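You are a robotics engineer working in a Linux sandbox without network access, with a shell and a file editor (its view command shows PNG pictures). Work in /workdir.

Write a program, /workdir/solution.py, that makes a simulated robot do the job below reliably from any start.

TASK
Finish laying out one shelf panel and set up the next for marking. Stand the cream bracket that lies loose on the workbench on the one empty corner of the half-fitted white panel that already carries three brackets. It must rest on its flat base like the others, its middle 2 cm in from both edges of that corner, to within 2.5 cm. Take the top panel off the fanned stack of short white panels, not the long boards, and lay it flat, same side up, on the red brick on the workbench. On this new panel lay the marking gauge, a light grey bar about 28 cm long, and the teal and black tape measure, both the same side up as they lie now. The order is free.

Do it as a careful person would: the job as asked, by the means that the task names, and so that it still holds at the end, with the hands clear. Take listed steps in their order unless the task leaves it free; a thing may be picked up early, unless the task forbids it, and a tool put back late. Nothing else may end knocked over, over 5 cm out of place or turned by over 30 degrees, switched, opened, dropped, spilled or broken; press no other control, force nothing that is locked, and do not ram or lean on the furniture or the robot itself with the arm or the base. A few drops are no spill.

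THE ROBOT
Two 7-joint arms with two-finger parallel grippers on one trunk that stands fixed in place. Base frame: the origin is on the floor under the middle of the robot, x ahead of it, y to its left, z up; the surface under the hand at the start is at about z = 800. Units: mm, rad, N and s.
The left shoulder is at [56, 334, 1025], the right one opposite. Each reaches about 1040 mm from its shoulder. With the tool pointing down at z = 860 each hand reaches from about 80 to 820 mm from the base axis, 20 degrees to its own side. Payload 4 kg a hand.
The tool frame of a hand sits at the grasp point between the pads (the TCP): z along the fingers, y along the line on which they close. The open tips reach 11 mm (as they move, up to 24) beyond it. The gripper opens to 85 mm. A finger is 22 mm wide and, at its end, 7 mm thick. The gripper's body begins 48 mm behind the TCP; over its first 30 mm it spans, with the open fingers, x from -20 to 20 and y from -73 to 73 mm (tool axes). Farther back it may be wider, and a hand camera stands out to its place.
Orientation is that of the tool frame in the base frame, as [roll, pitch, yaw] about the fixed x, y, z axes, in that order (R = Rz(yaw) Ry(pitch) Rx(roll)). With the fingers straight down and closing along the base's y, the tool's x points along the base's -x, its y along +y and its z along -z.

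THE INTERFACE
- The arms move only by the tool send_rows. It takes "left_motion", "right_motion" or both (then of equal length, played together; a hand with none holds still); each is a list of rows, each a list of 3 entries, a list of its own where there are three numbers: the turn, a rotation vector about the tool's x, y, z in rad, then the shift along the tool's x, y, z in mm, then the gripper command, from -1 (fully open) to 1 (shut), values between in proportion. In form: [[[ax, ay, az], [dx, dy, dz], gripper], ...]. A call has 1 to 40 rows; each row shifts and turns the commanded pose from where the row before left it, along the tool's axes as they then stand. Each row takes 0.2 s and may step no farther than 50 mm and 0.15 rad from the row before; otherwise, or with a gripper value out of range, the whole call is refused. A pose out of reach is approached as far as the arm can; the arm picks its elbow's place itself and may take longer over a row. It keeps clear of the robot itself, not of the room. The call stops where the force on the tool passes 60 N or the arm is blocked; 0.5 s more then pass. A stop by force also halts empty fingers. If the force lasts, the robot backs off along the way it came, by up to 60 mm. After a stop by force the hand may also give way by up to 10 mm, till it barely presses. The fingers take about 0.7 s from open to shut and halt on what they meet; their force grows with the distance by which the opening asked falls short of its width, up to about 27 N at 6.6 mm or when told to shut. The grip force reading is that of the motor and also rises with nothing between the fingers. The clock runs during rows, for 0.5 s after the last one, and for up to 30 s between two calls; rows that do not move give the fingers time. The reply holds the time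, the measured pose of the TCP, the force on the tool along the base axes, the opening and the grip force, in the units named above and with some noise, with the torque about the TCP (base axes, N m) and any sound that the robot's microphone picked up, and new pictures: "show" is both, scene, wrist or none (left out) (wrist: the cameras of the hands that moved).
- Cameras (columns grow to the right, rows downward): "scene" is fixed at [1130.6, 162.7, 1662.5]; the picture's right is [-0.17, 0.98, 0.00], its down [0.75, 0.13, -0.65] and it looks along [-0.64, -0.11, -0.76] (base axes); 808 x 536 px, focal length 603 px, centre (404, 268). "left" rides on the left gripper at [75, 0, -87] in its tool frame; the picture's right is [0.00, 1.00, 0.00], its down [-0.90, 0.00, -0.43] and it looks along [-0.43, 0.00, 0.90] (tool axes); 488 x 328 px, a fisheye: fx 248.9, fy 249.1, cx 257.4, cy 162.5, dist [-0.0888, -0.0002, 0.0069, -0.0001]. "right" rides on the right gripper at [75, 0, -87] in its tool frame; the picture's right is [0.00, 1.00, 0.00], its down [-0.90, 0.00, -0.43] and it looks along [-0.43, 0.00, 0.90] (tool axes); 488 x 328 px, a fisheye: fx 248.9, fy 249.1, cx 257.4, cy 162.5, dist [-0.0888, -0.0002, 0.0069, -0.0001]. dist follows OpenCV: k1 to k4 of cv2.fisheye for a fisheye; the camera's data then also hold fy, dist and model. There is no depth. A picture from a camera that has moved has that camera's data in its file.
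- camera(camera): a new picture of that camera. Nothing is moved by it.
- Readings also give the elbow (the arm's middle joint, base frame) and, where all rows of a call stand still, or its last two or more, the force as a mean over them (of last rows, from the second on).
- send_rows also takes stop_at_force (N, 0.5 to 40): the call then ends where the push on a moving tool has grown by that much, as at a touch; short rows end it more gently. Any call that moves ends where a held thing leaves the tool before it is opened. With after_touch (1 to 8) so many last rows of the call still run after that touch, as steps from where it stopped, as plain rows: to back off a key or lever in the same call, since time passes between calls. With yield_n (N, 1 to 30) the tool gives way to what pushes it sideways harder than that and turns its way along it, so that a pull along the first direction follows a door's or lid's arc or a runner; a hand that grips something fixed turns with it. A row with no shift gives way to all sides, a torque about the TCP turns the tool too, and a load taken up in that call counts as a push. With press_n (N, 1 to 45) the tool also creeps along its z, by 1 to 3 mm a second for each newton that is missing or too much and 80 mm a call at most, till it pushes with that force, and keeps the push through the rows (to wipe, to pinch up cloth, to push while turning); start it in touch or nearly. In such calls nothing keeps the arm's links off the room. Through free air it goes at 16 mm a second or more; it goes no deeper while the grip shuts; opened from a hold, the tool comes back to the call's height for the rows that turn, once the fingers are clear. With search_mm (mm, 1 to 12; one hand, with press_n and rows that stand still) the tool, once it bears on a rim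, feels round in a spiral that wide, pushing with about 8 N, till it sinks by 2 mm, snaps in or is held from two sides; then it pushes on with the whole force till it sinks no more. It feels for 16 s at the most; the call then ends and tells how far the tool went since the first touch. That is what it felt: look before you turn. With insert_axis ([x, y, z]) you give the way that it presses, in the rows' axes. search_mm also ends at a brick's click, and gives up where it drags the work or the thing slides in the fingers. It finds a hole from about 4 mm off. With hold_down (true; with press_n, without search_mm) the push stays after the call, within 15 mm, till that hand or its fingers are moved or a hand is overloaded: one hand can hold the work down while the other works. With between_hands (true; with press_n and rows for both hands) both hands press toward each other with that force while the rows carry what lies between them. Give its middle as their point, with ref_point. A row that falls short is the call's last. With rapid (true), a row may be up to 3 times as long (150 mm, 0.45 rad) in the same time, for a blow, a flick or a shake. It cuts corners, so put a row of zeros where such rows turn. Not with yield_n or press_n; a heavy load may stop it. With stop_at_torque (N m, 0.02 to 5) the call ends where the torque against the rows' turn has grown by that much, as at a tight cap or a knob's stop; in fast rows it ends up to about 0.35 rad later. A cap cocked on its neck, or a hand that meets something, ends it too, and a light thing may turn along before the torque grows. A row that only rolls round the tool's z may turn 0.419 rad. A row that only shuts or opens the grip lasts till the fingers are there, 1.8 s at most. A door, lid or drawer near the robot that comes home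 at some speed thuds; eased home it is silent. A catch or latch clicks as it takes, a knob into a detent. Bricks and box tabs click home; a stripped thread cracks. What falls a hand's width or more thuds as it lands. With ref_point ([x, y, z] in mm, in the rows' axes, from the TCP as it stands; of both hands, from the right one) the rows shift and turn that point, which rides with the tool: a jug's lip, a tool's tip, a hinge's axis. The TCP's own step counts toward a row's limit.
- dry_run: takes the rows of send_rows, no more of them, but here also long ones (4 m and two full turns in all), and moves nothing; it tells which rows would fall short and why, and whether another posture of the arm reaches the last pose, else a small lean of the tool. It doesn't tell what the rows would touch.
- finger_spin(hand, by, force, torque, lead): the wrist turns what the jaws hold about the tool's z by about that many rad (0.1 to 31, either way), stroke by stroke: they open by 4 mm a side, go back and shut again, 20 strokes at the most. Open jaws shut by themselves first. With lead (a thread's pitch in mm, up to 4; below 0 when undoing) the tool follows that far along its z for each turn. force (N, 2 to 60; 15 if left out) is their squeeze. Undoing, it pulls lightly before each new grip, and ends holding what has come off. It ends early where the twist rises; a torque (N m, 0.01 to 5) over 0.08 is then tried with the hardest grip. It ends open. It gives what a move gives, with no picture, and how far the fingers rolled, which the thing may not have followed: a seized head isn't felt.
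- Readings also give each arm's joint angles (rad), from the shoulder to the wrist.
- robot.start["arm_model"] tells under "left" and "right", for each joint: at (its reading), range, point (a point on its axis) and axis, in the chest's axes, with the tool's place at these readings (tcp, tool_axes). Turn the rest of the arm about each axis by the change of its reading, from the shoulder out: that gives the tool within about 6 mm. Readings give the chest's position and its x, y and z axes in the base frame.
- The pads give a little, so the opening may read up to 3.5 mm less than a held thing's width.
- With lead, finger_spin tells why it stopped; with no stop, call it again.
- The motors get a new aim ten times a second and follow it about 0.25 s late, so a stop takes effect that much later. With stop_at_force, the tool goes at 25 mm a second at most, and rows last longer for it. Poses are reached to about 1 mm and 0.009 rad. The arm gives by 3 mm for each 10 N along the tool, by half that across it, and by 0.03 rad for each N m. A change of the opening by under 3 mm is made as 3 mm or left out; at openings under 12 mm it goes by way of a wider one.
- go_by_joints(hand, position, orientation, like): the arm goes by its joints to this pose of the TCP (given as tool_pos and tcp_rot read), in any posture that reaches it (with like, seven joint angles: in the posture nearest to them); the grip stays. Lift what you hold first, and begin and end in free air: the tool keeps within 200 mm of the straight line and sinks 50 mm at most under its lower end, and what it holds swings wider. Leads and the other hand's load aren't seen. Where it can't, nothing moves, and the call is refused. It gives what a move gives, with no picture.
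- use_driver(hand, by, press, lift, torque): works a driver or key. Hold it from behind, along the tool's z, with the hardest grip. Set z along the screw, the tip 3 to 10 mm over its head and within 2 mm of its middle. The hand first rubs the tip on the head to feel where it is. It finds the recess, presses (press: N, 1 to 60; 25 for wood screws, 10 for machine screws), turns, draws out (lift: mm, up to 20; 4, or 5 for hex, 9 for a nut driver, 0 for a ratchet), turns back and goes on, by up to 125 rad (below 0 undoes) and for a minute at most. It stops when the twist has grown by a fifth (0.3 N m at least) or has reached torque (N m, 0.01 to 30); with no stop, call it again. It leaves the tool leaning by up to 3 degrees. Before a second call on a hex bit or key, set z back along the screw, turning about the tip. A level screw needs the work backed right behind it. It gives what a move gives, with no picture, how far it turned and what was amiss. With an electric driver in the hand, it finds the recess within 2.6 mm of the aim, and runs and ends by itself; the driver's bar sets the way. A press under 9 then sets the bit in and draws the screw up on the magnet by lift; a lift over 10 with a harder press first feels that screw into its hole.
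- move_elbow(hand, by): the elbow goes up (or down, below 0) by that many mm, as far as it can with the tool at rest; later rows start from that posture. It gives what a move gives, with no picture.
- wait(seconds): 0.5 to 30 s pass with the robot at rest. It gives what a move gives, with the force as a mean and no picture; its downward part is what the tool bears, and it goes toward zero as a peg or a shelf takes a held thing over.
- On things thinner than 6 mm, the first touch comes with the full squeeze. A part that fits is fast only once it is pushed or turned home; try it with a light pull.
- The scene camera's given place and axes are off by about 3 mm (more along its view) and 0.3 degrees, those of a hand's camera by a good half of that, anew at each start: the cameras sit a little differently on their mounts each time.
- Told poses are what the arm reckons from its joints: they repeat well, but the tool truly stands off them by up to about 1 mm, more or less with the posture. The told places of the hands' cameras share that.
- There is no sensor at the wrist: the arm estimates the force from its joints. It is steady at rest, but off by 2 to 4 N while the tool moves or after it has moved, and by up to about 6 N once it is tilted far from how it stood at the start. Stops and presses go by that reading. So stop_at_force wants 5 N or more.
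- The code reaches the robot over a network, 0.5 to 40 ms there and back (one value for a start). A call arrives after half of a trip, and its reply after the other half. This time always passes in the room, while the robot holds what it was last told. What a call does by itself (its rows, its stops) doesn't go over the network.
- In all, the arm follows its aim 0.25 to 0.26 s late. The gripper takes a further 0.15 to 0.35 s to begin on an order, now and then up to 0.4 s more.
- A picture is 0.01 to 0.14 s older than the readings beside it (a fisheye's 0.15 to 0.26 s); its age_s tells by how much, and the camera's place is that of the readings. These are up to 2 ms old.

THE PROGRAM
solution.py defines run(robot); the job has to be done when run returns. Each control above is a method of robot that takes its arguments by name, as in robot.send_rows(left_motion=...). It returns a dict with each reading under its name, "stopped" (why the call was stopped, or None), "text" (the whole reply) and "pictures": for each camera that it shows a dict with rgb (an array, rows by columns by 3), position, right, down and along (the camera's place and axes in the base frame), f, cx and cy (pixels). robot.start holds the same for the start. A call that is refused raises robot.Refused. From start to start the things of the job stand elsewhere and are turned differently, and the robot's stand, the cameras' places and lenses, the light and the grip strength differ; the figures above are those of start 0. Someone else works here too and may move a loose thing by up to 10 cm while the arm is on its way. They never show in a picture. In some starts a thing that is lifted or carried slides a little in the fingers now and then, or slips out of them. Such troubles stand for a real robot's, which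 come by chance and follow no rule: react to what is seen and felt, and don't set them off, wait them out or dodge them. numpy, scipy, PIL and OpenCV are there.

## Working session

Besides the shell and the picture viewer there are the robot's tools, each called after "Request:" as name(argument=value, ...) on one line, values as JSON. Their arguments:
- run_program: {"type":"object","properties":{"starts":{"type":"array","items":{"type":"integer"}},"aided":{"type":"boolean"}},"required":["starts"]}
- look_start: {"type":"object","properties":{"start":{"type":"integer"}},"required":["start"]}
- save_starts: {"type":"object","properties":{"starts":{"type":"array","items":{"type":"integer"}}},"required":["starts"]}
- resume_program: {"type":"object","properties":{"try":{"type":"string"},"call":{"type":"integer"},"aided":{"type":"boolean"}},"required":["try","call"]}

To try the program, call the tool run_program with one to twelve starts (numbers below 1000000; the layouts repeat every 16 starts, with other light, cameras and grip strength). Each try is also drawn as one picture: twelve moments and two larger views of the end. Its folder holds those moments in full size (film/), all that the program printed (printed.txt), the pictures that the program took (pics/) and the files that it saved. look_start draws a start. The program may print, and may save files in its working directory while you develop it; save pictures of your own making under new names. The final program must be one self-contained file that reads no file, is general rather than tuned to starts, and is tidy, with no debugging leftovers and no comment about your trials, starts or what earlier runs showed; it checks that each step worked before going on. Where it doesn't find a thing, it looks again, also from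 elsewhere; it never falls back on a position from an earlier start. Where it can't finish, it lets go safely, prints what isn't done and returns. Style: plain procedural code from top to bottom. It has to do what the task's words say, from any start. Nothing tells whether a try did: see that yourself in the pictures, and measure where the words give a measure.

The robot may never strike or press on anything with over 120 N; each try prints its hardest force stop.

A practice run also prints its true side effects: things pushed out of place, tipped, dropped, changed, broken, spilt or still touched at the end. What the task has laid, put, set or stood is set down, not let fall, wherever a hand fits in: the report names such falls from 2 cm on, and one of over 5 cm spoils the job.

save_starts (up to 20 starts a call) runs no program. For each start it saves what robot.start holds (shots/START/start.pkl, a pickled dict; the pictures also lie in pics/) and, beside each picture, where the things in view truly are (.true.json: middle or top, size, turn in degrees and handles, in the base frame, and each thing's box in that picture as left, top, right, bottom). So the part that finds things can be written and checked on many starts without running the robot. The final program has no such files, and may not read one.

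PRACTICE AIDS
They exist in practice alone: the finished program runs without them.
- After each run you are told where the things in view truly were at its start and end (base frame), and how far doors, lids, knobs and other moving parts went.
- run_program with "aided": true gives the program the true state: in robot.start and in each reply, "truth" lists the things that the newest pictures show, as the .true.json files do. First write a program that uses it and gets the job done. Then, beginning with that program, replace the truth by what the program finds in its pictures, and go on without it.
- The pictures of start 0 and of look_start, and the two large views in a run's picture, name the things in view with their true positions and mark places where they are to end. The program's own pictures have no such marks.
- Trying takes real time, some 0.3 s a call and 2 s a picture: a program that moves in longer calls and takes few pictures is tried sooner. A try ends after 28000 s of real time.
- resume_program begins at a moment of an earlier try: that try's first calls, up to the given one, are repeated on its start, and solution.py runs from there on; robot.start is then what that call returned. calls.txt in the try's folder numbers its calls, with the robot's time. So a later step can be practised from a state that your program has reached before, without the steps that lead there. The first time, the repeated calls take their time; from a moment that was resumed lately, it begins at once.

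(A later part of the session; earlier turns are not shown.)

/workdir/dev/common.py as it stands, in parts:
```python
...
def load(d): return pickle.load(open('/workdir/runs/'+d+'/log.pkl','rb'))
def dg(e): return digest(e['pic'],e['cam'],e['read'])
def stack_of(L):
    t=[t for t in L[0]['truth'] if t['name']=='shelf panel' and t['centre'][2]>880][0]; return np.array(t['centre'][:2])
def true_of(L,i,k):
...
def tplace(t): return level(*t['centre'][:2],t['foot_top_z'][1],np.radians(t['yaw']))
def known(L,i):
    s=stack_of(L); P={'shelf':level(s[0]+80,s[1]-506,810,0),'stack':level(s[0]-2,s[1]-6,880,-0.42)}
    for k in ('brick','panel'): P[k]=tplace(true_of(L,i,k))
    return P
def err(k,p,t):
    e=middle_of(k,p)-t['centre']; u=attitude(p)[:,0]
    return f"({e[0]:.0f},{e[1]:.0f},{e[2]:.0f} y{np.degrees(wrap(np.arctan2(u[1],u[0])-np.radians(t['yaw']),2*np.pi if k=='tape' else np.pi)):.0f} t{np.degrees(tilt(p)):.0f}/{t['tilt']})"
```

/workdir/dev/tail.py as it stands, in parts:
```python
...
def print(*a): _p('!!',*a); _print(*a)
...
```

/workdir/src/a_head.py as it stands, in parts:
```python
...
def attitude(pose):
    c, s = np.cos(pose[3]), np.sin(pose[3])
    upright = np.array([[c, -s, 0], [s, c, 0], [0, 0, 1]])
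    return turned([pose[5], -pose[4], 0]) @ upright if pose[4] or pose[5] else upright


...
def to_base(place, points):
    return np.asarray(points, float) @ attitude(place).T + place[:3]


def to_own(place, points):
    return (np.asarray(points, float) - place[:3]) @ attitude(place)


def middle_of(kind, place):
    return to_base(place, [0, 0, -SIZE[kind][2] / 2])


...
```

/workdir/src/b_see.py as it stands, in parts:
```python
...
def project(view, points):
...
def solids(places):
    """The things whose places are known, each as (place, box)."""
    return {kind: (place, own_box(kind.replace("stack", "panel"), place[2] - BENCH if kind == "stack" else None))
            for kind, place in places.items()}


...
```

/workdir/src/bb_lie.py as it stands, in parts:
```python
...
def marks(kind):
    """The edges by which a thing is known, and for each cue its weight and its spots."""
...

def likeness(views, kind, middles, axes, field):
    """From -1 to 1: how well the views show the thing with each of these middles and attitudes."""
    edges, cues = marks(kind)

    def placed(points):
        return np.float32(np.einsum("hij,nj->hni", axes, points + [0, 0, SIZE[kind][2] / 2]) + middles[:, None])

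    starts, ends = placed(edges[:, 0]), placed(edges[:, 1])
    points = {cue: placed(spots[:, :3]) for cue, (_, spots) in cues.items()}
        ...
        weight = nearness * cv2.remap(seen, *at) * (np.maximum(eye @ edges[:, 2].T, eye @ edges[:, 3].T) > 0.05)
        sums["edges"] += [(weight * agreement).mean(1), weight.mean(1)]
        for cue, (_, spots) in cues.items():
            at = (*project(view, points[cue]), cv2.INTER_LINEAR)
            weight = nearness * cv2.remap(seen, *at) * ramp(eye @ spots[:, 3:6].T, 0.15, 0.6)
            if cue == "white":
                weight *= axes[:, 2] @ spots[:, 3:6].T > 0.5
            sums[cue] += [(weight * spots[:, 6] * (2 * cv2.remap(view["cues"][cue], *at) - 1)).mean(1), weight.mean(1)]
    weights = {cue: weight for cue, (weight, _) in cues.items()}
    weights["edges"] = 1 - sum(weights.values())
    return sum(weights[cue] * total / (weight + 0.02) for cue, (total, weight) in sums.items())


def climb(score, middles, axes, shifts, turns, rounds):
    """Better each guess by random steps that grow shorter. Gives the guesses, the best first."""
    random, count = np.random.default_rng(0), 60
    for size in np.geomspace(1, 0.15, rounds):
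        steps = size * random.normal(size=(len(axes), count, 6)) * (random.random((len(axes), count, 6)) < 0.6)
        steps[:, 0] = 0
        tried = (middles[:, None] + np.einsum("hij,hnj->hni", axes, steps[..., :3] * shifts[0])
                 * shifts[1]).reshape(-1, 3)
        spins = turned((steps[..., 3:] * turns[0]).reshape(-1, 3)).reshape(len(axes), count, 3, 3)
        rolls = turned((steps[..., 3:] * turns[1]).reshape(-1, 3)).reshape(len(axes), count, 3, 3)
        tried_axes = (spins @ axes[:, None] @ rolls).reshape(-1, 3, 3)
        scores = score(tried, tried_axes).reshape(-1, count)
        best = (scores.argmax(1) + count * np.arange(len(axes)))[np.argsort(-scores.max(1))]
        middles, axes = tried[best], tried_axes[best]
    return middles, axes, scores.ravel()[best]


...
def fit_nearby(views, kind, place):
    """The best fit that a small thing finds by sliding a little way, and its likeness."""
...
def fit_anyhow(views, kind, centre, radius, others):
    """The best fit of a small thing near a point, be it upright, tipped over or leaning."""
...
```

```bash
cd /workdir; cat dev/tb.py; cat dev/lg.py; python3 - <<'E'
exec(open('dev/common.py').read())
for d,k in (('008_start2','bracket'),('007_start9','gauge')):
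    L=load(d)
    print(d,len(L))
    for i,e in enumerate(L):
        if i>20:
            t=true_of(L,i,k)
            print(i,e['cam'],e['tag'][-40:],np.round(e['pic']['position']).tolist(),t['centre'],t['yaw'],t['tilt'])
E
```

```text
exec(open('/workdir/dev/common.py').read())
rng=np.random.default_rng(0)
for k in SMALL:
  for d in sys.argv[1:]:
    L=load(d); o=[]
    for i,e in enumerate(L):
        if (('still_there' in e['tag'] and k in e['tag']) or e['tag']=='lay_small:'+k) and len(o)<5:
            t=true_of(L,i,k); v=[dg(e)]
            p,s=fit_nearby(v,k,tplace(t)+rng.normal(0,1,6)*[2,2,0,0.1 if k!='gauge' else 0.02,0,0])
            _,s2=fit_nearby(v,k,shifted(tplace(t),-25,35))
            o.append(f"{'L' if 'still' not in e['tag'] else ''}{s:.2f}/{s2:.2f}"+err(k,p,t).split(' t')[0].replace(',0 ',' ')+')')
    print(k,d[9:],*o)
import sys,pickle,numpy as np
L=pickle.load(open(sys.argv[1]+'/log.pkl','rb')); key=sys.argv[2]; last=None
for i,e in enumerate(L):
    for t in e['truth'] or []:
        if key in t['name'] and 'centre' in t and (len(sys.argv)<4 or t['centre'][2]<float(sys.argv[3])):
            s=(t['centre'],t.get('yaw'),{k:v for k,v in t.items() if k not in('name','centre','yaw','boxes','box','size')})
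            if str(s[:2])!=last: print(i,e['n'],e['cam'],e['tag'][-40:],e['read']['time_s'],s)
            last=str(s[:2])
008_start2 219
21 left t/bring:bracket/still_there:left:bracket [342.0, -29.0, 1011.0] [282.0, -113.0, 809.0] 56.0 0
22 left t/bring:bracket/still_there:left:bracket [356.0, -37.0, 926.0] [321.0, -205.0, 809.0] 66.0 0
23 left et/bring:bracket/find_again:left:bracket [327.0, -171.0, 1143.0] [321.0, -205.0, 809.0] 66.0 0
24 left et/bring:bracket/find_again:left:bracket [328.0, -50.0, 1144.0] [321.0, -205.0, 809.0] 66.0 0
25 left t/bring:bracket/still_there:left:bracket [366.0, -110.0, 1011.0] [321.0, -205.0, 809.0] 66.0 0
26 left t/bring:bracket/still_there:left:bracket [378.0, -116.0, 926.0] [321.0, -205.0, 809.0] 66.0 0
27 left survey/look_round [517.0, -102.0, 1172.0] [362.0, -243.0, 813.0] 90.0 33
28 right survey/look_round [515.0, -461.0, 1174.0] [362.0, -243.0, 813.0] 90.0 33
29 left survey/look_round [517.0, 99.0, 1170.0] [362.0, -243.0, 813.0] 90.0 33
30 right survey/look_round [516.0, -280.0, 1174.0] [362.0, -243.0, 813.0] 90.0 33
31 left survey/look_round [517.0, 300.0, 1172.0] [362.0, -243.0, 813.0] 90.0 33
32 right survey/look_round [514.0, -80.0, 1174.0] [362.0, -243.0, 813.0] 90.0 33
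33 left survey/look_round [517.0, 458.0, 1173.0] [362.0, -243.0, 813.0] 90.0 33
34 right survey/look_round [514.0, 100.0, 1174.0] [362.0, -243.0, 813.0] 90.0 33
35 left survey/look_round [635.0, 399.0, 1188.0] [362.0, -243.0, 813.0] 90.0 33
36 right survey/look_round [633.0, -81.0, 1189.0] [362.0, -243.0, 813.0] 90.0 33
37 left survey/look_round [635.0, 199.0, 1189.0] [362.0, -243.0, 813.0] 90.0 33
38 right survey/look_round [633.0, -260.0, 1189.0] [362.0, -243.0, 813.0] 90.0 33
39 left survey/look_round [634.0, -1.0, 1188.0] [362.0, -243.0, 813.0] 90.0 33
40 right survey/look_round [633.0, -440.0, 1189.0] [362.0, -243.0, 813.0] 90.0 33
41 left survey/look_round [791.0, 78.0, 1190.0] [362.0, -243.0, 813.0] 90.0 33
42 right survey/look_round [789.0, -280.0, 1193.0] [362.0, -243.0, 813.0] 90.0 33
43 left survey/look_round [791.0, 278.0, 1191.0] [362.0, -243.0, 813.0] 90.0 33
44 right survey/look_round [788.0, -80.0, 1192.0] [362.0, -243.0, 813.0] 90.0 33
45 left t/bring:bracket/still_there:left:bracket [402.0, -273.0, 1055.0] [362.0, -243.0, 813.0] 90.0 33
46 left et/bring:bracket/find_again:left:bracket [407.0, -293.0, 1144.0] [362.0, -243.0, 813.0] 90.0 33
47 left et/bring:bracket/find_again:left:bracket [412.0, -192.0, 1143.0] [362.0, -243.0, 813.0] 90.0 33
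48 left t/bring:bracket/still_there:left:bracket [400.0, -270.0, 1057.0] [362.0, -243.0, 813.0] 90.0 33
49 left et/bring:bracket/find_again:left:bracket [408.0, -294.0, 1143.0] [362.0, -243.0, 813.0] 90.0 33
50 left et/bring:bracket/find_again:left:bracket [410.0, -187.0, 1142.0] [362.0, -243.0, 813.0] 90.0 33
51 left t/bring:bracket/still_there:left:bracket [395.0, -285.0, 1058.0] [362.0, -243.0, 813.0] 90.0 33
52 left et/bring:bracket/find_again:left:bracket [411.0, -291.0, 1143.0] [362.0, -243.0, 813.0] 90.0 33
53 left et/bring:bracket/find_again:left:bracket [418.0, -190.0, 1143.0] [362.0, -243.0, 813.0] 90.0 33
54 left t/bring:bracket/still_there:left:bracket [396.0, -285.0, 1057.0] [362.0, -243.0, 813.0] 90.0 33
55 left et/bring:bracket/find_again:left:bracket [412.0, -290.0, 1143.0] [362.0, -243.0, 813.0] 90.0 33
56 left et/bring:bracket/find_again:left:bracket [419.0, -190.0, 1144.0] [362.0, -243.0, 813.0] 90.0 33
57 left survey/look_round [516.0, -101.0, 1174.0] [362.0, -243.0, 813.0] 90.0 33
58 right survey/look_round [516.0, -461.0, 1173.0] [362.0, -243.0, 813.0] 90.0 33
59 left survey/look_round [516.0, 99.0, 1173.0] [362.0, -243.0, 813.0] 90.0 33
60 right survey/look_round [514.0, -280.0, 1175.0] [362.0, -243.0, 813.0] 90.0 33
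61 left survey/look_round [517.0, 299.0, 1172.0] [362.0, -243.0, 813.0] 90.0 33
62 right survey/look_round [516.0, -80.0, 1175.0] [362.0, -243.0, 813.0] 90.0 33
63 left survey/look_round [517.0, 460.0, 1171.0] [362.0, -243.0, 813.0] 90.0 33
64 right survey/look_round [515.0, 99.0, 1173.0] [362.0, -243.0, 813.0] 90.0 33
65 left survey/look_round [634.0, 399.0, 1189.0] [362.0, -243.0, 813.0] 90.0 33
66 right survey/look_round [632.0, -80.0, 1190.0] [362.0, -243.0, 813.0] 90.0 33
67 left survey/look_round [634.0, 199.0, 1187.0] [362.0, -243.0, 813.0] 90.0 33
68 right survey/look_round [633.0, -260.0, 1189.0] [362.0, -243.0, 813.0] 90.0 33
69 left survey/look_round [635.0, -0.0, 1188.0] [362.0, -243.0, 813.0] 90.0 33
70 right survey/look_round [632.0, -440.0, 1189.0] [362.0, -243.0, 813.0] 90.0 33
71 left survey/look_round [791.0, 78.0, 1191.0] [362.0, -243.0, 813.0] 90.0 33
72 right survey/look_round [788.0, -280.0, 1192.0] [362.0, -243.0, 813.0] 90.0 33
73 left survey/look_round [791.0, 280.0, 1190.0] [362.0, -243.0, 813.0] 90.0 33
74 right survey/look_round [789.0, -80.0, 1191.0] [362.0, -243.0, 813.0] 90.0 33
75 left t/bring:bracket/still_there:left:bracket [401.0, -271.0, 1054.0] [362.0, -243.0, 813.0] 90.0 33
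76 left et/bring:bracket/find_again:left:bracket [405.0, -293.0, 1143.0] [362.0, -243.0, 813.0] 90.0 33
77 left et/bring:bracket/find_again:left:bracket [410.0, -192.0, 1143.0] [362.0, -243.0, 813.0] 90.0 33
78 left t/bring:bracket/still_there:left:bracket [396.0, -284.0, 1058.0] [362.0, -243.0, 813.0] 90.0 33
79 left et/bring:bracket/find_again:left:bracket [412.0, -290.0, 1143.0] [362.0, -243.0, 813.0] 90.0 33
80 left et/bring:bracket/find_again:left:bracket [418.0, -189.0, 1143.0] [362.0, -243.0, 813.0] 90.0 33
81 left t/bring:bracket/still_there:left:bracket [393.0, -285.0, 1056.0] [362.0, -243.0, 813.0] 90.0 33
82 left et/bring:bracket/find_again:left:bracket [413.0, -290.0, 1144.0] [362.0, -243.0, 813.0] 90.0 33
83 left et/bring:bracket/find_again:left:bracket [416.0, -190.0, 1143.0] [362.0, -243.0, 813.0] 90.0 33
84 left t/bring:bracket/still_there:left:bracket [402.0, -272.0, 1058.0] [362.0, -243.0, 813.0] 90.0 33
85 left et/bring:bracket/find_again:left:bracket [407.0, -293.0, 1143.0] [362.0, -243.0, 813.0] 90.0 33
86 left et/bring:bracket/find_again:left:bracket [412.0, -189.0, 1143.0] [362.0, -243.0, 813.0] 90.0 33
87 left survey/look_round [517.0, -101.0, 1171.0] [362.0, -243.0, 813.0] 90.0 33
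88 right survey/look_round [516.0, -460.0, 1174.0] [362.0, -243.0, 813.0] 90.0 33
89 left survey/look_round [518.0, 98.0, 1172.0] [362.0, -243.0, 813.0] 90.0 33
90 right survey/look_round [516.0, -281.0, 1175.0] [362.0, -243.0, 813.0] 90.0 33
91 left survey/look_round [516.0, 300.0, 1172.0] [362.0, -243.0, 813.0] 90.0 33
92 right survey/look_round [516.0, -80.0, 1173.0] [362.0, -243.0, 813.0] 90.0 33
93 left survey/look_round [518.0, 459.0, 1172.0] [362.0, -243.0, 813.0] 90.0 33
94 right survey/look_round [516.0, 100.0, 1172.0] [362.0, -243.0, 813.0] 90.0 33
95 left survey/look_round [635.0, 398.0, 1189.0] [362.0, -243.0, 813.0] 90.0 33
96 right survey/look_round [631.0, -80.0, 1191.0] [362.0, -243.0, 813.0] 90.0 33
97 left survey/look_round [635.0, 200.0, 1187.0] [362.0, -243.0, 813.0] 90.0 33
98 right survey/look_round [633.0, -261.0, 1189.0] [362.0, -243.0, 813.0] 90.0 33
99 left survey/look_round [635.0, -0.0, 1189.0] [362.0, -243.0, 813.0] 90.0 33
100 right survey/look_round [632.0, -440.0, 1190.0] [362.0, -243.0, 813.0] 90.0 33
101 left survey/look_round [790.0, 79.0, 1190.0] [362.0, -243.0, 813.0] 90.0 33
102 right survey/look_round [788.0, -280.0, 1191.0] [362.0, -243.0, 813.0] 90.0 33
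103 left survey/look_round [790.0, 278.0, 1190.0] [362.0, -243.0, 813.0] 90.0 33
104 right survey/look_round [788.0, -81.0, 1192.0] [362.0, -243.0, 813.0] 90.0 33
105 left survey/look_round [516.0, -102.0, 1172.0] [362.0, -243.0, 813.0] 90.0 33
106 right survey/look_round [515.0, -460.0, 1173.0] [362.0, -243.0, 813.0] 90.0 33
107 left survey/look_round [517.0, 99.0, 1172.0] [362.0, -243.0, 813.0] 90.0 33
108 right survey/look_round [515.0, -281.0, 1175.0] [362.0, -243.0, 813.0] 90.0 33
109 left survey/look_round [516.0, 299.0, 1172.0] [362.0, -243.0, 813.0] 90.0 33
110 right survey/look_round [515.0, -80.0, 1173.0] [362.0, -243.0, 813.0] 90.0 33
111 left survey/look_round [516.0, 459.0, 1172.0] [362.0, -243.0, 813.0] 90.0 33
112 right survey/look_round [516.0, 99.0, 1174.0] [362.0, -243.0, 813.0] 90.0 33
113 left survey/look_round [635.0, 399.0, 1189.0] [362.0, -243.0, 813.0] 90.0 33
114 right survey/look_round [633.0, -80.0, 1190.0] [362.0, -243.0, 813.0] 90.0 33
115 left survey/look_round [634.0, 200.0, 1187.0] [362.0, -243.0, 813.0] 90.0 33
116 right survey/look_round [633.0, -261.0, 1189.0] [362.0, -243.0, 813.0] 90.0 33
117 left survey/look_round [634.0, -1.0, 1188.0] [362.0, -243.0, 813.0] 90.0 33
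118 right survey/look_round [633.0, -441.0, 1190.0] [362.0, -243.0, 813.0] 90.0 33
119 left survey/look_round [791.0, 80.0, 1191.0] [362.0, -243.0, 813.0] 90.0 33
120 right survey/look_round [789.0, -280.0, 1191.0] [362.0, -243.0, 813.0] 90.0 33
121 left survey/look_round [790.0, 278.0, 1191.0] [362.0, -243.0, 813.0] 90.0 33
122 right survey/look_round [788.0, -81.0, 1192.0] [362.0, -243.0, 813.0] 90.0 33
123 left survey/look_round [517.0, -101.0, 1169.0] [362.0, -243.0, 813.0] 90.0 33
124 right survey/look_round [515.0, -460.0, 1174.0] [362.0, -243.0, 813.0] 90.0 33
125 left survey/look_round [518.0, 98.0, 1172.0] [362.0, -243.0, 813.0] 90.0 33
126 right survey/look_round [515.0, -280.0, 1174.0] [362.0, -243.0, 813.0] 90.0 33
127 left survey/look_round [517.0, 300.0, 1172.0] [362.0, -243.0, 813.0] 90.0 33
128 right survey/look_round [515.0, -80.0, 1174.0] [362.0, -243.0, 813.0] 90.0 33
129 left survey/look_round [517.0, 459.0, 1172.0] [362.0, -243.0, 813.0] 90.0 33
130 right survey/look_round [515.0, 100.0, 1173.0] [362.0, -243.0, 813.0] 90.0 33
131 left survey/look_round [634.0, 399.0, 1188.0] [362.0, -243.0, 813.0] 90.0 33
132 right survey/look_round [632.0, -80.0, 1190.0] [362.0, -243.0, 813.0] 90.0 33
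133 left survey/look_round [634.0, 199.0, 1189.0] [362.0, -243.0, 813.0] 90.0 33
134 right survey/look_round [632.0, -260.0, 1189.0] [362.0, -243.0, 813.0] 90.0 33
135 left survey/look_round [635.0, -1.0, 1189.0] [362.0, -243.0, 813.0] 90.0 33
136 right survey/look_round [632.0, -441.0, 1190.0] [362.0, -243.0, 813.0] 90.0 33
137 left survey/look_round [790.0, 78.0, 1190.0] [362.0, -243.0, 813.0] 90.0 33
138 right survey/look_round [790.0, -279.0, 1191.0] [362.0, -243.0, 813.0] 90.0 33
139 left survey/look_round [791.0, 280.0, 1192.0] [362.0, -243.0, 813.0] 90.0 33
140 right survey/look_round [788.0, -81.0, 1192.0] [362.0, -243.0, 813.0] 90.0 33
141 left survey/look_round [517.0, -101.0, 1173.0] [362.0, -243.0, 813.0] 90.0 33
142 right survey/look_round [516.0, -461.0, 1173.0] [362.0, -243.0, 813.0] 90.0 33
143 left survey/look_round [516.0, 99.0, 1172.0] [362.0, -243.0, 813.0] 90.0 33
144 right survey/look_round [514.0, -281.0, 1174.0] [362.0, -243.0, 813.0] 90.0 33
145 left survey/look_round [518.0, 299.0, 1172.0] [362.0, -243.0, 813.0] 90.0 33
146 right survey/look_round [515.0, -80.0, 1174.0] [362.0, -243.0, 813.0] 90.0 33
147 left survey/look_round [517.0, 460.0, 1171.0] [362.0, -243.0, 813.0] 90.0 33
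148 right survey/look_round [514.0, 100.0, 1174.0] [362.0, -243.0, 813.0] 90.0 33
149 left survey/look_round [634.0, 400.0, 1188.0] [362.0, -243.0, 813.0] 90.0 33
150 right survey/look_round [634.0, -80.0, 1189.0] [362.0, -243.0, 813.0] 90.0 33
151 left survey/look_round [634.0, 199.0, 1188.0] [362.0, -243.0, 813.0] 90.0 33
152 right survey/look_round [632.0, -260.0, 1190.0] [362.0, -243.0, 813.0] 90.0 33
153 left survey/look_round [634.0, -1.0, 1189.0] [362.0, -243.0, 813.0] 90.0 33
154 right survey/look_round [633.0, -440.0, 1189.0] [362.0, -243.0, 813.0] 90.0 33
155 left survey/look_round [790.0, 79.0, 1190.0] [362.0, -243.0, 813.0] 90.0 33
156 right survey/look_round [788.0, -281.0, 1193.0] [362.0, -243.0, 813.0] 90.0 33
157 left survey/look_round [791.0, 278.0, 1190.0] [362.0, -243.0, 813.0] 90.0 33
158 right survey/look_round [788.0, -80.0, 1192.0] [362.0, -243.0, 813.0] 90.0 33
159 left survey/look_round [519.0, -100.0, 1172.0] [362.0, -243.0, 813.0] 90.0 33
160 right survey/look_round [516.0, -459.0, 1173.0] [362.0, -243.0, 813.0] 90.0 33
161 left survey/look_round [517.0, 99.0, 1171.0] [362.0, -243.0, 813.0] 90.0 33
162 right survey/look_round [516.0, -281.0, 1174.0] [362.0, -243.0, 813.0] 90.0 33
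163 left survey/look_round [518.0, 299.0, 1172.0] [362.0, -243.0, 813.0] 90.0 33
164 right survey/look_round [514.0, -80.0, 1173.0] [362.0, -243.0, 813.0] 90.0 33
165 left survey/look_round [518.0, 459.0, 1172.0] [362.0, -243.0, 813.0] 90.0 33
166 right survey/look_round [516.0, 100.0, 1174.0] [362.0, -243.0, 813.0] 90.0 33
167 left survey/look_round [635.0, 400.0, 1188.0] [362.0, -243.0, 813.0] 90.0 33
168 right survey/look_round [632.0, -81.0, 1189.0] [362.0, -243.0, 813.0] 90.0 33
169 left survey/look_round [634.0, 199.0, 1188.0] [362.0, -243.0, 813.0] 90.0 33
170 right survey/look_round [632.0, -260.0, 1190.0] [362.0, -243.0, 813.0] 90.0 33
171 left survey/look_round [635.0, -1.0, 1188.0] [362.0, -243.0, 813.0] 90.0 33
172 right survey/look_round [633.0, -440.0, 1189.0] [362.0, -243.0, 813.0] 90.0 33
173 left survey/look_round [790.0, 78.0, 1191.0] [362.0, -243.0, 813.0] 90.0 33
174 right survey/look_round [789.0, -282.0, 1192.0] [362.0, -243.0, 813.0] 90.0 33
175 left survey/look_round [791.0, 278.0, 1191.0] [362.0, -243.0, 813.0] 90.0 33
176 right survey/look_round [789.0, -80.0, 1192.0] [362.0, -243.0, 813.0] 90.0 33
177 left survey/look_round [517.0, -101.0, 1172.0] [362.0, -243.0, 813.0] 90.0 33
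178 right survey/look_round [517.0, -461.0, 1174.0] [362.0, -243.0, 813.0] 90.0 33
179 left survey/look_round [517.0, 98.0, 1171.0] [362.0, -243.0, 813.0] 90.0 33
180 right survey/look_round [514.0, -280.0, 1175.0] [362.0, -243.0, 813.0] 90.0 33
181 left survey/look_round [516.0, 299.0, 1171.0] [362.0, -243.0, 813.0] 90.0 33
182 right survey/look_round [515.0, -80.0, 1173.0] [362.0, -243.0, 813.0] 90.0 33
183 left survey/look_round [518.0, 458.0, 1171.0] [362.0, -243.0, 813.0] 90.0 33
184 right survey/look_round [516.0, 99.0, 1174.0] [362.0, -243.0, 813.0] 90.0 33
185 left survey/look_round [634.0, 401.0, 1189.0] [362.0, -243.0, 813.0] 90.0 33
186 right survey/look_round [633.0, -80.0, 1189.0] [362.0, -243.0, 813.0] 90.0 33
187 left survey/look_round [634.0, 199.0, 1188.0] [362.0, -243.0, 813.0] 90.0 33
188 right survey/look_round [632.0, -260.0, 1190.0] [362.0, -243.0, 813.0] 90.0 33
189 left survey/look_round [635.0, -0.0, 1187.0] [362.0, -243.0, 813.0] 90.0 33
190 right survey/look_round [631.0, -440.0, 1189.0] [362.0, -243.0, 813.0] 90.0 33
191 left survey/look_round [791.0, 77.0, 1191.0] [362.0, -243.0, 813.0] 90.0 33
192 right survey/look_round [789.0, -281.0, 1192.0] [362.0, -243.0, 813.0] 90.0 33
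193 left survey/look_round [791.0, 280.0, 1190.0] [362.0, -243.0, 813.0] 90.0 33
194 right survey/look_round [788.0, -80.0, 1192.0] [362.0, -243.0, 813.0] 90.0 33
195 right auge/bring:gauge/still_there:right:gauge [766.0, 8.0, 1058.0] [362.0, -243.0, 813.0] 90.0 33
196 right auge/bring:gauge/still_there:right:gauge [771.0, 6.0, 961.0] [362.0, -243.0, 813.0] 90.0 33
197 left survey/look_round [518.0, -101.0, 1172.0] [362.0, -243.0, 813.0] 90.0 33
198 right survey/look_round [516.0, -461.0, 1173.0] [362.0, -243.0, 813.0] 90.0 33
199 left survey/look_round [517.0, 99.0, 1172.0] [362.0, -243.0, 813.0] 90.0 33
200 right survey/look_round [514.0, -281.0, 1175.0] [362.0, -243.0, 813.0] 90.0 33
201 left survey/look_round [517.0, 298.0, 1172.0] [362.0, -243.0, 813.0] 90.0 33
202 right survey/look_round [515.0, -80.0, 1174.0] [362.0, -243.0, 813.0] 90.0 33
203 left survey/look_round [516.0, 460.0, 1171.0] [362.0, -243.0, 813.0] 90.0 33
204 right survey/look_round [516.0, 99.0, 1173.0] [362.0, -243.0, 813.0] 90.0 33
205 left survey/look_round [634.0, 400.0, 1189.0] [362.0, -243.0, 813.0] 90.0 33
206 right survey/look_round [633.0, -80.0, 1190.0] [362.0, -243.0, 813.0] 90.0 33
207 left survey/look_round [634.0, 199.0, 1188.0] [362.0, -243.0, 813.0] 90.0 33
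208 right survey/look_round [632.0, -261.0, 1190.0] [362.0, -243.0, 813.0] 90.0 33
209 left survey/look_round [634.0, -1.0, 1188.0] [362.0, -243.0, 813.0] 90.0 33
210 right survey/look_round [632.0, -441.0, 1190.0] [362.0, -243.0, 813.0] 90.0 33
211 left survey/look_round [792.0, 79.0, 1190.0] [362.0, -243.0, 813.0] 90.0 33
212 right survey/look_round [789.0, -280.0, 1191.0] [362.0, -243.0, 813.0] 90.0 33
213 left survey/look_round [791.0, 278.0, 1191.0] [362.0, -243.0, 813.0] 90.0 33
214 right survey/look_round [787.0, -79.0, 1193.0] [362.0, -243.0, 813.0] 90.0 33
215 right l:tape/bring:tape/still_there:right:tape [635.0, 22.0, 1009.0] [362.0, -243.0, 813.0] 90.0 33
216 right l:tape/bring:tape/still_there:right:tape [635.0, 19.0, 940.0] [362.0, -243.0, 813.0] 90.0 33
217 right lay_small:tape [554.0, -288.0, 1098.0] [362.0, -243.0, 813.0] 90.0 33
218 scene  [1172.0, -85.0, 1526.0] [362.0, -243.0, 813.0] 90.0 33
007_start9 88
21 right survey/look_round [634.0, -81.0, 1190.0] [800.0, -169.0, 804.0] -98.0 0
22 left survey/look_round [633.0, 59.0, 1189.0] [800.0, -169.0, 804.0] -98.0 0
23 right survey/look_round [633.0, -300.0, 1190.0] [800.0, -169.0, 804.0] -98.0 0
24 left survey/look_round [791.0, 80.0, 1191.0] [800.0, -169.0, 804.0] -98.0 0
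25 right survey/look_round [789.0, -279.0, 1192.0] [800.0, -169.0, 804.0] -98.0 0
26 left survey/look_round [791.0, 278.0, 1191.0] [800.0, -169.0, 804.0] -98.0 0
27 right survey/look_round [788.0, -81.0, 1193.0] [800.0, -169.0, 804.0] -98.0 0
28 right t/bring:bracket/find_again:right:bracket [378.0, -145.0, 1013.0] [800.0, -169.0, 804.0] -98.0 0
29 right lay_small:bracket [399.0, -192.0, 1024.0] [800.0, -169.0, 804.0] -98.0 0
30 left lay_panel [497.0, 308.0, 1085.0] [800.0, -169.0, 804.0] -98.0 0
31 right lay_panel [453.0, 206.0, 1087.0] [800.0, -169.0, 804.0] -98.0 0
32 scene lay_panel [1314.0, 6.0, 1466.0] [800.0, -169.0, 804.0] -98.0 0
33 left lay_panel [494.0, 5.0, 1100.0] [800.0, -169.0, 804.0] -98.0 0
34 right lay_panel [446.0, -40.0, 1096.0] [800.0, -169.0, 804.0] -98.0 0
35 left lay_panel [513.0, 23.0, 1091.0] [800.0, -169.0, 804.0] -98.0 0
36 right lay_panel [423.0, -60.0, 1091.0] [800.0, -169.0, 804.0] -98.0 0
37 right gauge/bring:gauge/find_again:right:gauge [760.0, -126.0, 1049.0] [800.0, -169.0, 804.0] -98.0 0
38 left survey/look_round [516.0, 59.0, 1172.0] [781.0, -165.0, 809.0] -105.0 90
39 right survey/look_round [517.0, -301.0, 1173.0] [781.0, -165.0, 809.0] -105.0 90
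40 left survey/look_round [518.0, 300.0, 1170.0] [781.0, -165.0, 809.0] -105.0 90
41 right survey/look_round [515.0, -80.0, 1175.0] [781.0, -165.0, 809.0] -105.0 90
42 left survey/look_round [634.0, 299.0, 1188.0] [781.0, -165.0, 809.0] -105.0 90
43 right survey/look_round [632.0, -80.0, 1190.0] [781.0, -165.0, 809.0] -105.0 90
44 left survey/look_round [635.0, 59.0, 1189.0] [781.0, -165.0, 809.0] -105.0 90
45 right survey/look_round [632.0, -300.0, 1190.0] [781.0, -165.0, 809.0] -105.0 90
46 left survey/look_round [791.0, 81.0, 1191.0] [781.0, -165.0, 809.0] -105.0 90
47 right survey/look_round [790.0, -281.0, 1191.0] [781.0, -165.0, 809.0] -105.0 90
48 left survey/look_round [792.0, 279.0, 1190.0] [781.0, -165.0, 809.0] -105.0 90
49 right survey/look_round [789.0, -79.0, 1190.0] [781.0, -165.0, 809.0] -105.0 90
50 left survey/look_round [517.0, 58.0, 1171.0] [781.0, -165.0, 809.0] -105.0 90
51 right survey/look_round [516.0, -301.0, 1174.0] [781.0, -165.0, 809.0] -105.0 90
52 left survey/look_round [515.0, 300.0, 1171.0] [781.0, -165.0, 809.0] -105.0 90
53 right survey/look_round [516.0, -80.0, 1174.0] [781.0, -165.0, 809.0] -105.0 90
54 left survey/look_round [636.0, 298.0, 1188.0] [781.0, -165.0, 809.0] -105.0 90
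55 right survey/look_round [633.0, -80.0, 1190.0] [781.0, -165.0, 809.0] -105.0 90
56 left survey/look_round [634.0, 59.0, 1188.0] [781.0, -165.0, 809.0] -105.0 90
57 right survey/look_round [632.0, -301.0, 1190.0] [781.0, -165.0, 809.0] -105.0 90
58 left survey/look_round [791.0, 79.0, 1191.0] [781.0, -165.0, 809.0] -105.0 90
59 right survey/look_round [789.0, -282.0, 1192.0] [781.0, -165.0, 809.0] -105.0 90
60 left survey/look_round [792.0, 279.0, 1189.0] [781.0, -165.0, 809.0] -105.0 90
61 right survey/look_round [788.0, -80.0, 1191.0] [781.0, -165.0, 809.0] -105.0 90
62 left survey/look_round [518.0, 58.0, 1171.0] [781.0, -165.0, 809.0] -105.0 90
63 right survey/look_round [516.0, -300.0, 1174.0] [781.0, -165.0, 809.0] -105.0 90
64 left survey/look_round [518.0, 300.0, 1170.0] [781.0, -165.0, 809.0] -105.0 90
65 right survey/look_round [515.0, -80.0, 1173.0] [781.0, -165.0, 809.0] -105.0 90
66 left survey/look_round [636.0, 298.0, 1188.0] [781.0, -165.0, 809.0] -105.0 90
67 right survey/look_round [634.0, -81.0, 1189.0] [781.0, -165.0, 809.0] -105.0 90
68 left survey/look_round [634.0, 60.0, 1188.0] [781.0, -165.0, 809.0] -105.0 90
69 right survey/look_round [633.0, -300.0, 1191.0] [781.0, -165.0, 809.0] -105.0 90
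70 left survey/look_round [791.0, 78.0, 1190.0] [781.0, -165.0, 809.0] -105.0 90
71 right survey/look_round [788.0, -281.0, 1192.0] [781.0, -165.0, 809.0] -105.0 90
72 left survey/look_round [791.0, 279.0, 1190.0] [781.0, -165.0, 809.0] -105.0 90
73 right survey/look_round [788.0, -81.0, 1192.0] [781.0, -165.0, 809.0] -105.0 90
74 left all:tape/bring:tape/find_again:left:tape [717.0, -29.0, 1035.0] [781.0, -165.0, 809.0] -105.0 90
75 left lay_small:tape [456.0, -97.0, 1107.0] [781.0, -165.0, 809.0] -105.0 90
76 left look_round [516.0, 60.0, 1172.0] [781.0, -165.0, 809.0] -105.0 90
77 right look_round [516.0, -300.0, 1174.0] [781.0, -165.0, 809.0] -105.0 90
78 left look_round [517.0, 299.0, 1173.0] [781.0, -165.0, 809.0] -105.0 90
79 right look_round [516.0, -81.0, 1174.0] [781.0, -165.0, 809.0] -105.0 90
80 left look_round [636.0, 298.0, 1188.0] [781.0, -165.0, 809.0] -105.0 90
81 right look_round [633.0, -81.0, 1189.0] [781.0, -165.0, 809.0] -105.0 90
82 left look_round [634.0, 57.0, 1187.0] [781.0, -165.0, 809.0] -105.0 90
83 right look_round [631.0, -300.0, 1190.0] [781.0, -165.0, 809.0] -105.0 90
84 left look_round [790.0, 80.0, 1192.0] [781.0, -165.0, 809.0] -105.0 90
85 right look_round [789.0, -282.0, 1191.0] [781.0, -165.0, 809.0] -105.0 90
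86 left look_round [790.0, 280.0, 1190.0] [781.0, -165.0, 809.0] -105.0 90
87 right look_round [789.0, -80.0, 1191.0] [781.0, -165.0, 809.0] -105.0 90
```

```bash
cd /workdir; cat > dev/ta.py <<'E'
exec(open('/workdir/dev/common.py').read())
for d,k,sets in (('008_start2','bracket',([45,46,47],[46,47],[21],[23,24],[23,24,25])),('007_start9','gauge',([43,45,47,49],[47,49],[23,25,27]))):
    L=load(d)
    for idx in sets:
        t=true_of(L,idx[0],k); v=[dg(L[i]) for i in idx]
        others=list(solids({a:b for a,b in known(L,idx[0]).items()}).values())
        for r in (30,110):
            t0=time.time()
            p,s=fit_anyhow(v,k,np.array(t['centre'])+[r/2,-r/3,0],r,others)
            print(k,idx,r,f'{s:.2f}',err(k,p,t),f'{time.time()-t0:.1f}s')
E
python3 dev/ta.py
```

```text
bracket [45, 46, 47] 30 0.62 (1,1,-2 y0 t32/33) 1.6s
bracket [45, 46, 47] 110 0.58 (16,34,15 y-1 t62/33) 2.6s
bracket [46, 47] 30 0.56 (16,33,17 y2 t61/33) 1.3s
bracket [46, 47] 110 0.60 (2,-91,1 y89 t95/33) 2.1s
bracket [21] 30 0.76 (0,1,3 y-4 t9/0) 1.0s
bracket [21] 110 0.76 (-0,0,1 y-4 t9/0) 1.6s
bracket [23, 24] 30 0.67 (1,1,1 y2 t8/0) 1.3s
bracket [23, 24] 110 0.67 (1,1,1 y3 t8/0) 2.1s
bracket [23, 24, 25] 30 0.70 (1,1,4 y1 t10/0) 1.5s
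bracket [23, 24, 25] 110 0.72 (68,53,14 y32 t21/0) 2.5s
gauge [43, 45, 47, 49] 30 0.82 (2,-0,3 y0 t95/90) 2.4s
gauge [43, 45, 47, 49] 110 0.82 (2,-0,2 y0 t85/90) 4.0s
gauge [47, 49] 30 0.84 (1,0,-0 y0 t89/90) 1.7s
gauge [47, 49] 110 0.84 (1,0,0 y0 t88/90) 2.8s
gauge [23, 25, 27] 30 0.86 (2,-1,0 y-0 t13/0) 2.0s
gauge [23, 25, 27] 110 0.86 (2,-1,0 y-0 t13/0) 3.3s
```

```bash
cd /workdir; cat dev/tile.py; python3 - <<'E'
exec(open('dev/common.py').read())
L=load('008_start2')
print([ (t['centre'],t['yaw']) for t in L[0]['truth'] if 'bracket' in t['name']], stack_of(L))
im=np.vstack([np.hstack([L[i]['pic']['rgb'] for i in r]) for r in ((45,46),(47,25))])
cv2.imwrite('dev/t.png',cv2.resize(im[...,::-1],None,fx=1.5,fy=1.5,interpolation=cv2.INTER_CUBIC))
E
```

```text
import sys,cv2,numpy as np
out=sys.argv[1]; cols=int(sys.argv[2]); sc=float(sys.argv[3]); ims=[]
for f in sys.argv[4:]:
    im=cv2.imread(f); im=cv2.resize(im,None,fx=sc,fy=sc,interpolation=cv2.INTER_CUBIC if sc>1 else cv2.INTER_AREA)
    cv2.putText(im,f.split('/')[-1][:-4],(5,16),0,0.5,(0,255,255),1); ims.append(im)
H=max(i.shape[0] for i in ims); W=max(i.shape[1] for i in ims)
ims=[cv2.copyMakeBorder(i,0,H-i.shape[0],0,W-i.shape[1],0) for i in ims]
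while len(ims)%cols: ims.append(np.zeros_like(ims[0]))
cv2.imwrite(out,np.vstack([np.hstack(ims[i:i+cols]) for i in range(0,len(ims),cols)]))
[([282.0, -113.0, 809.0], 56.0), ([390.0, -157.0, 819.0], -90.0)] [470. 306.]
```

View /workdir/dev/t.png

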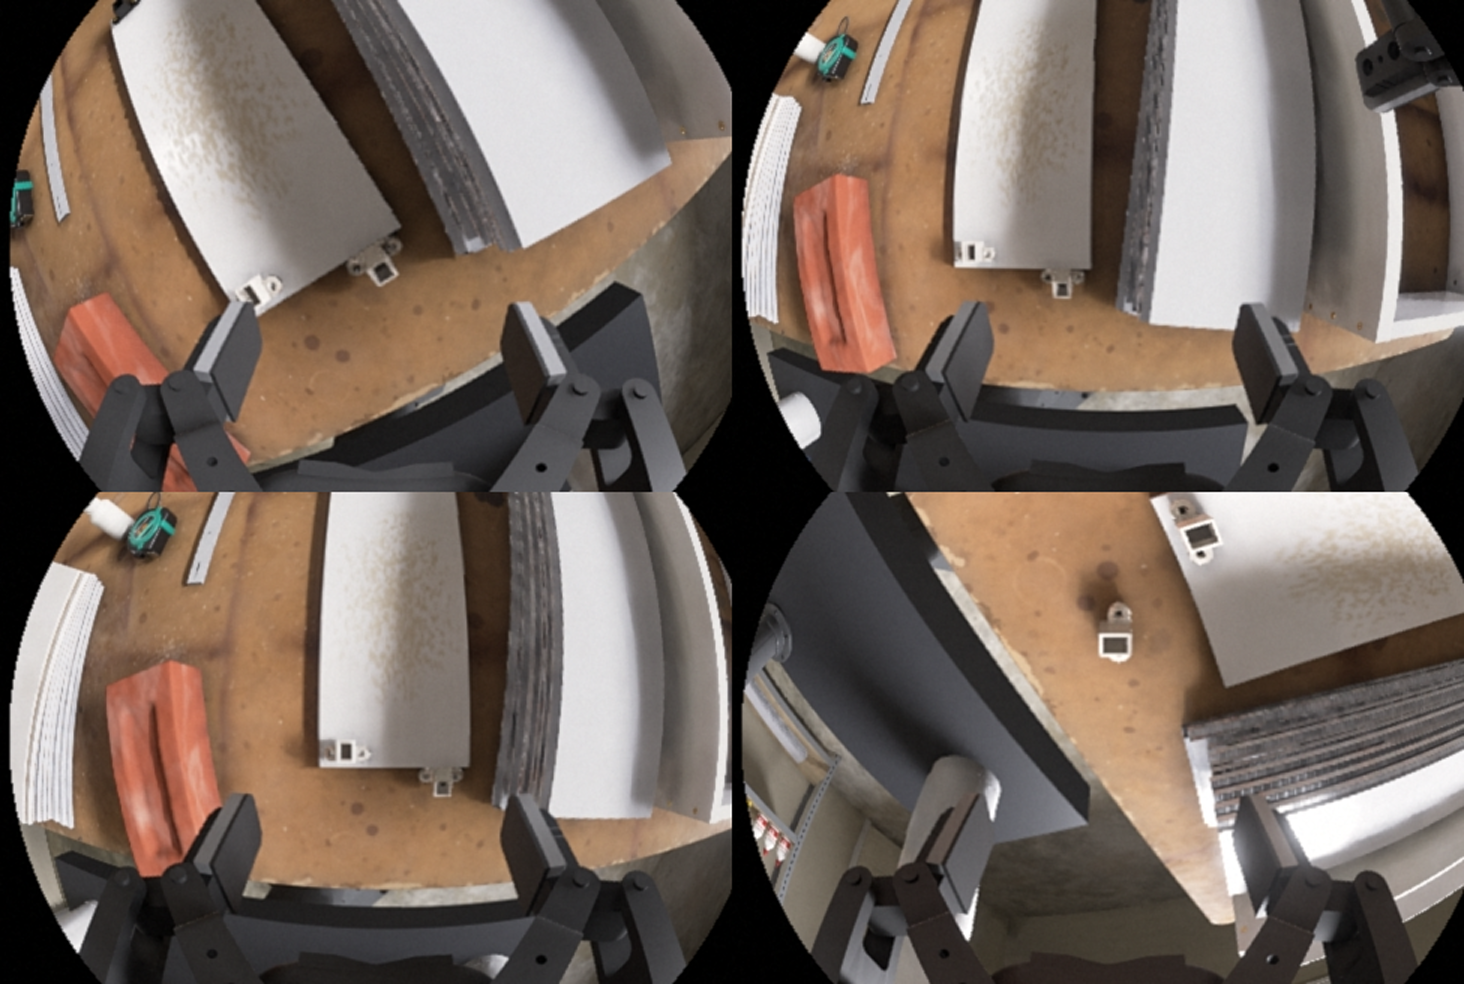

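```bash
cd /workdir; cat >> dev/common.py <<'E'
def overlay(views,k,places,half=45,sc=5):
    rows=[]
    for p in places:
        row=[]
        for v in views:
            im=cv2.resize(v['rgb'][...,::-1].copy(),None,fx=sc,fy=sc,interpolation=cv2.INTER_CUBIC)
            e=marks(k)[0]
            a=np.stack(project(v,to_base(p,e[:,0])),-1)*sc+sc/2; b=np.stack(project(v,to_base(p,e[:,1])),-1)*sc+sc/2
            eye=to_own(p,v['position']); vis=np.maximum(e[:,2]@eye,e[:,3]@eye)>0
            for s,t in zip(a[vis],b[vis]): cv2.line(im,tuple(np.int32(s).tolist()),tuple(np.int32(t).tolist()),(0,255,0),1)
            c=np.stack(project(v,middle_of(k,p)),-1)*sc
            row.append(cv2.getRectSubPix(im,(2*half*sc,2*half*sc),(float(c[0]),float(c[1]))))
        rows.append(np.hstack(row))
    return np.vstack(rows)
E
python3 - <<'E'
exec(open('dev/common.py').read())
L=load('008_start2'); k='bracket'; idx=[45,46,47]
t=true_of(L,45,k); v=[dg(L[i]) for i in idx]
others=list(solids(known(L,45)).values())
P=[fit_anyhow(vv,k,np.array(t['centre'])+[r/2,-r/3,0],r,others) for vv,r in ((v,30),(v,110),(v[1:],110))]
print([(err(k,p,t),round(float(s),2)) for p,s in P])
cv2.imwrite('dev/t.png',overlay(v,k,[p for p,s in P],30,5))
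E
```

```text
[('(1,1,-2 y0 t32/33)', 0.62), ('(16,34,15 y-1 t62/33)', 0.58), ('(2,-91,1 y89 t95/33)', 0.6)]
```

View /workdir/dev/t.png

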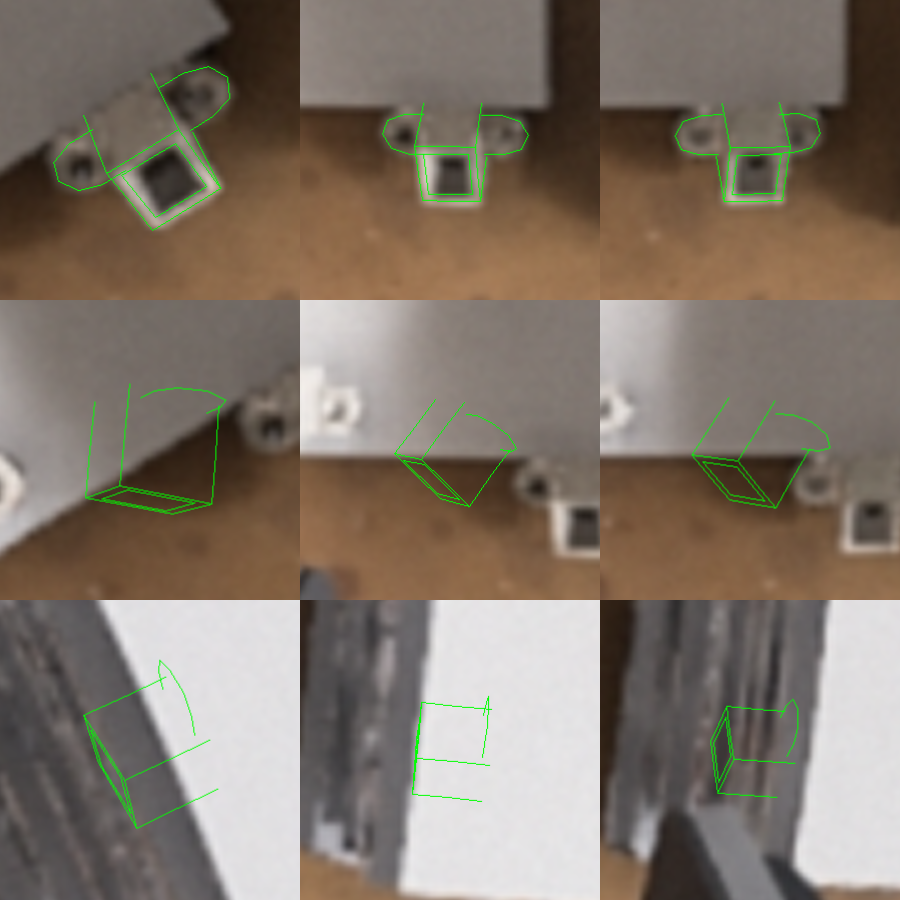

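```bash
cd /workdir; cat > dev/terms.py <<'E'
import inspect
src=open('/workdir/src/bb_lie.py').read()
s=src[src.index('def likeness'):src.index('def climb')].replace('def likeness','def terms')
s=s[:s.index('    weights = {cue')]+"    return {c:(round(float(t[0]/(w[0]+0.02)),2),round(float(w[0]),2)) for c,(t,w) in sums.items()}\n"
exec(s)
def T(v,k,p): return terms(v,k,middle_of(k,p)[None],attitude(p)[None],'sharp')
E
python3 - <<'E'
exec(open('dev/common.py').read()); exec(open('dev/terms.py').read())
L=load('008_start2'); k='bracket'; idx=[45,46,47]
t=true_of(L,45,k); v=[dg(L[i]) for i in idx]
others=list(solids(known(L,45)).values())
for vv,r in ((v,30),(v,110),(v[1:],110)):
    p,s=fit_anyhow(vv,k,np.array(t['centre'])+[r/2,-r/3,0],r,others)
    print(err(k,p,t),round(float(s),2),T(vv,k,p))
v=[dg(L[i]) for i in (23,24,25)]; t=true_of(L,23,k)
print(T(v,k,fit_nearby(v,k,tplace(t))[0]))
E
```

```text
(1,1,-2 y0 t32/33) 0.62 {'edges': (0.46, 2.83), 'white': (0.86, 1.09), 'hollow': (0.86, 3.02)}
(16,34,15 y-1 t62/33) 0.58 {'edges': (0.31, 2.51), 'white': (0.97, 0.72), 'hollow': (0.97, 1.01)}
(2,-91,1 y89 t95/33) 0.6 {'edges': (0.37, 1.03), 'white': (0.94, 0.34), 'hollow': (0.93, 0.27)}
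{'edges': (0.46, 2.96), 'white': (0.59, 0.93), 'hollow': (0.96, 3.21)}
```

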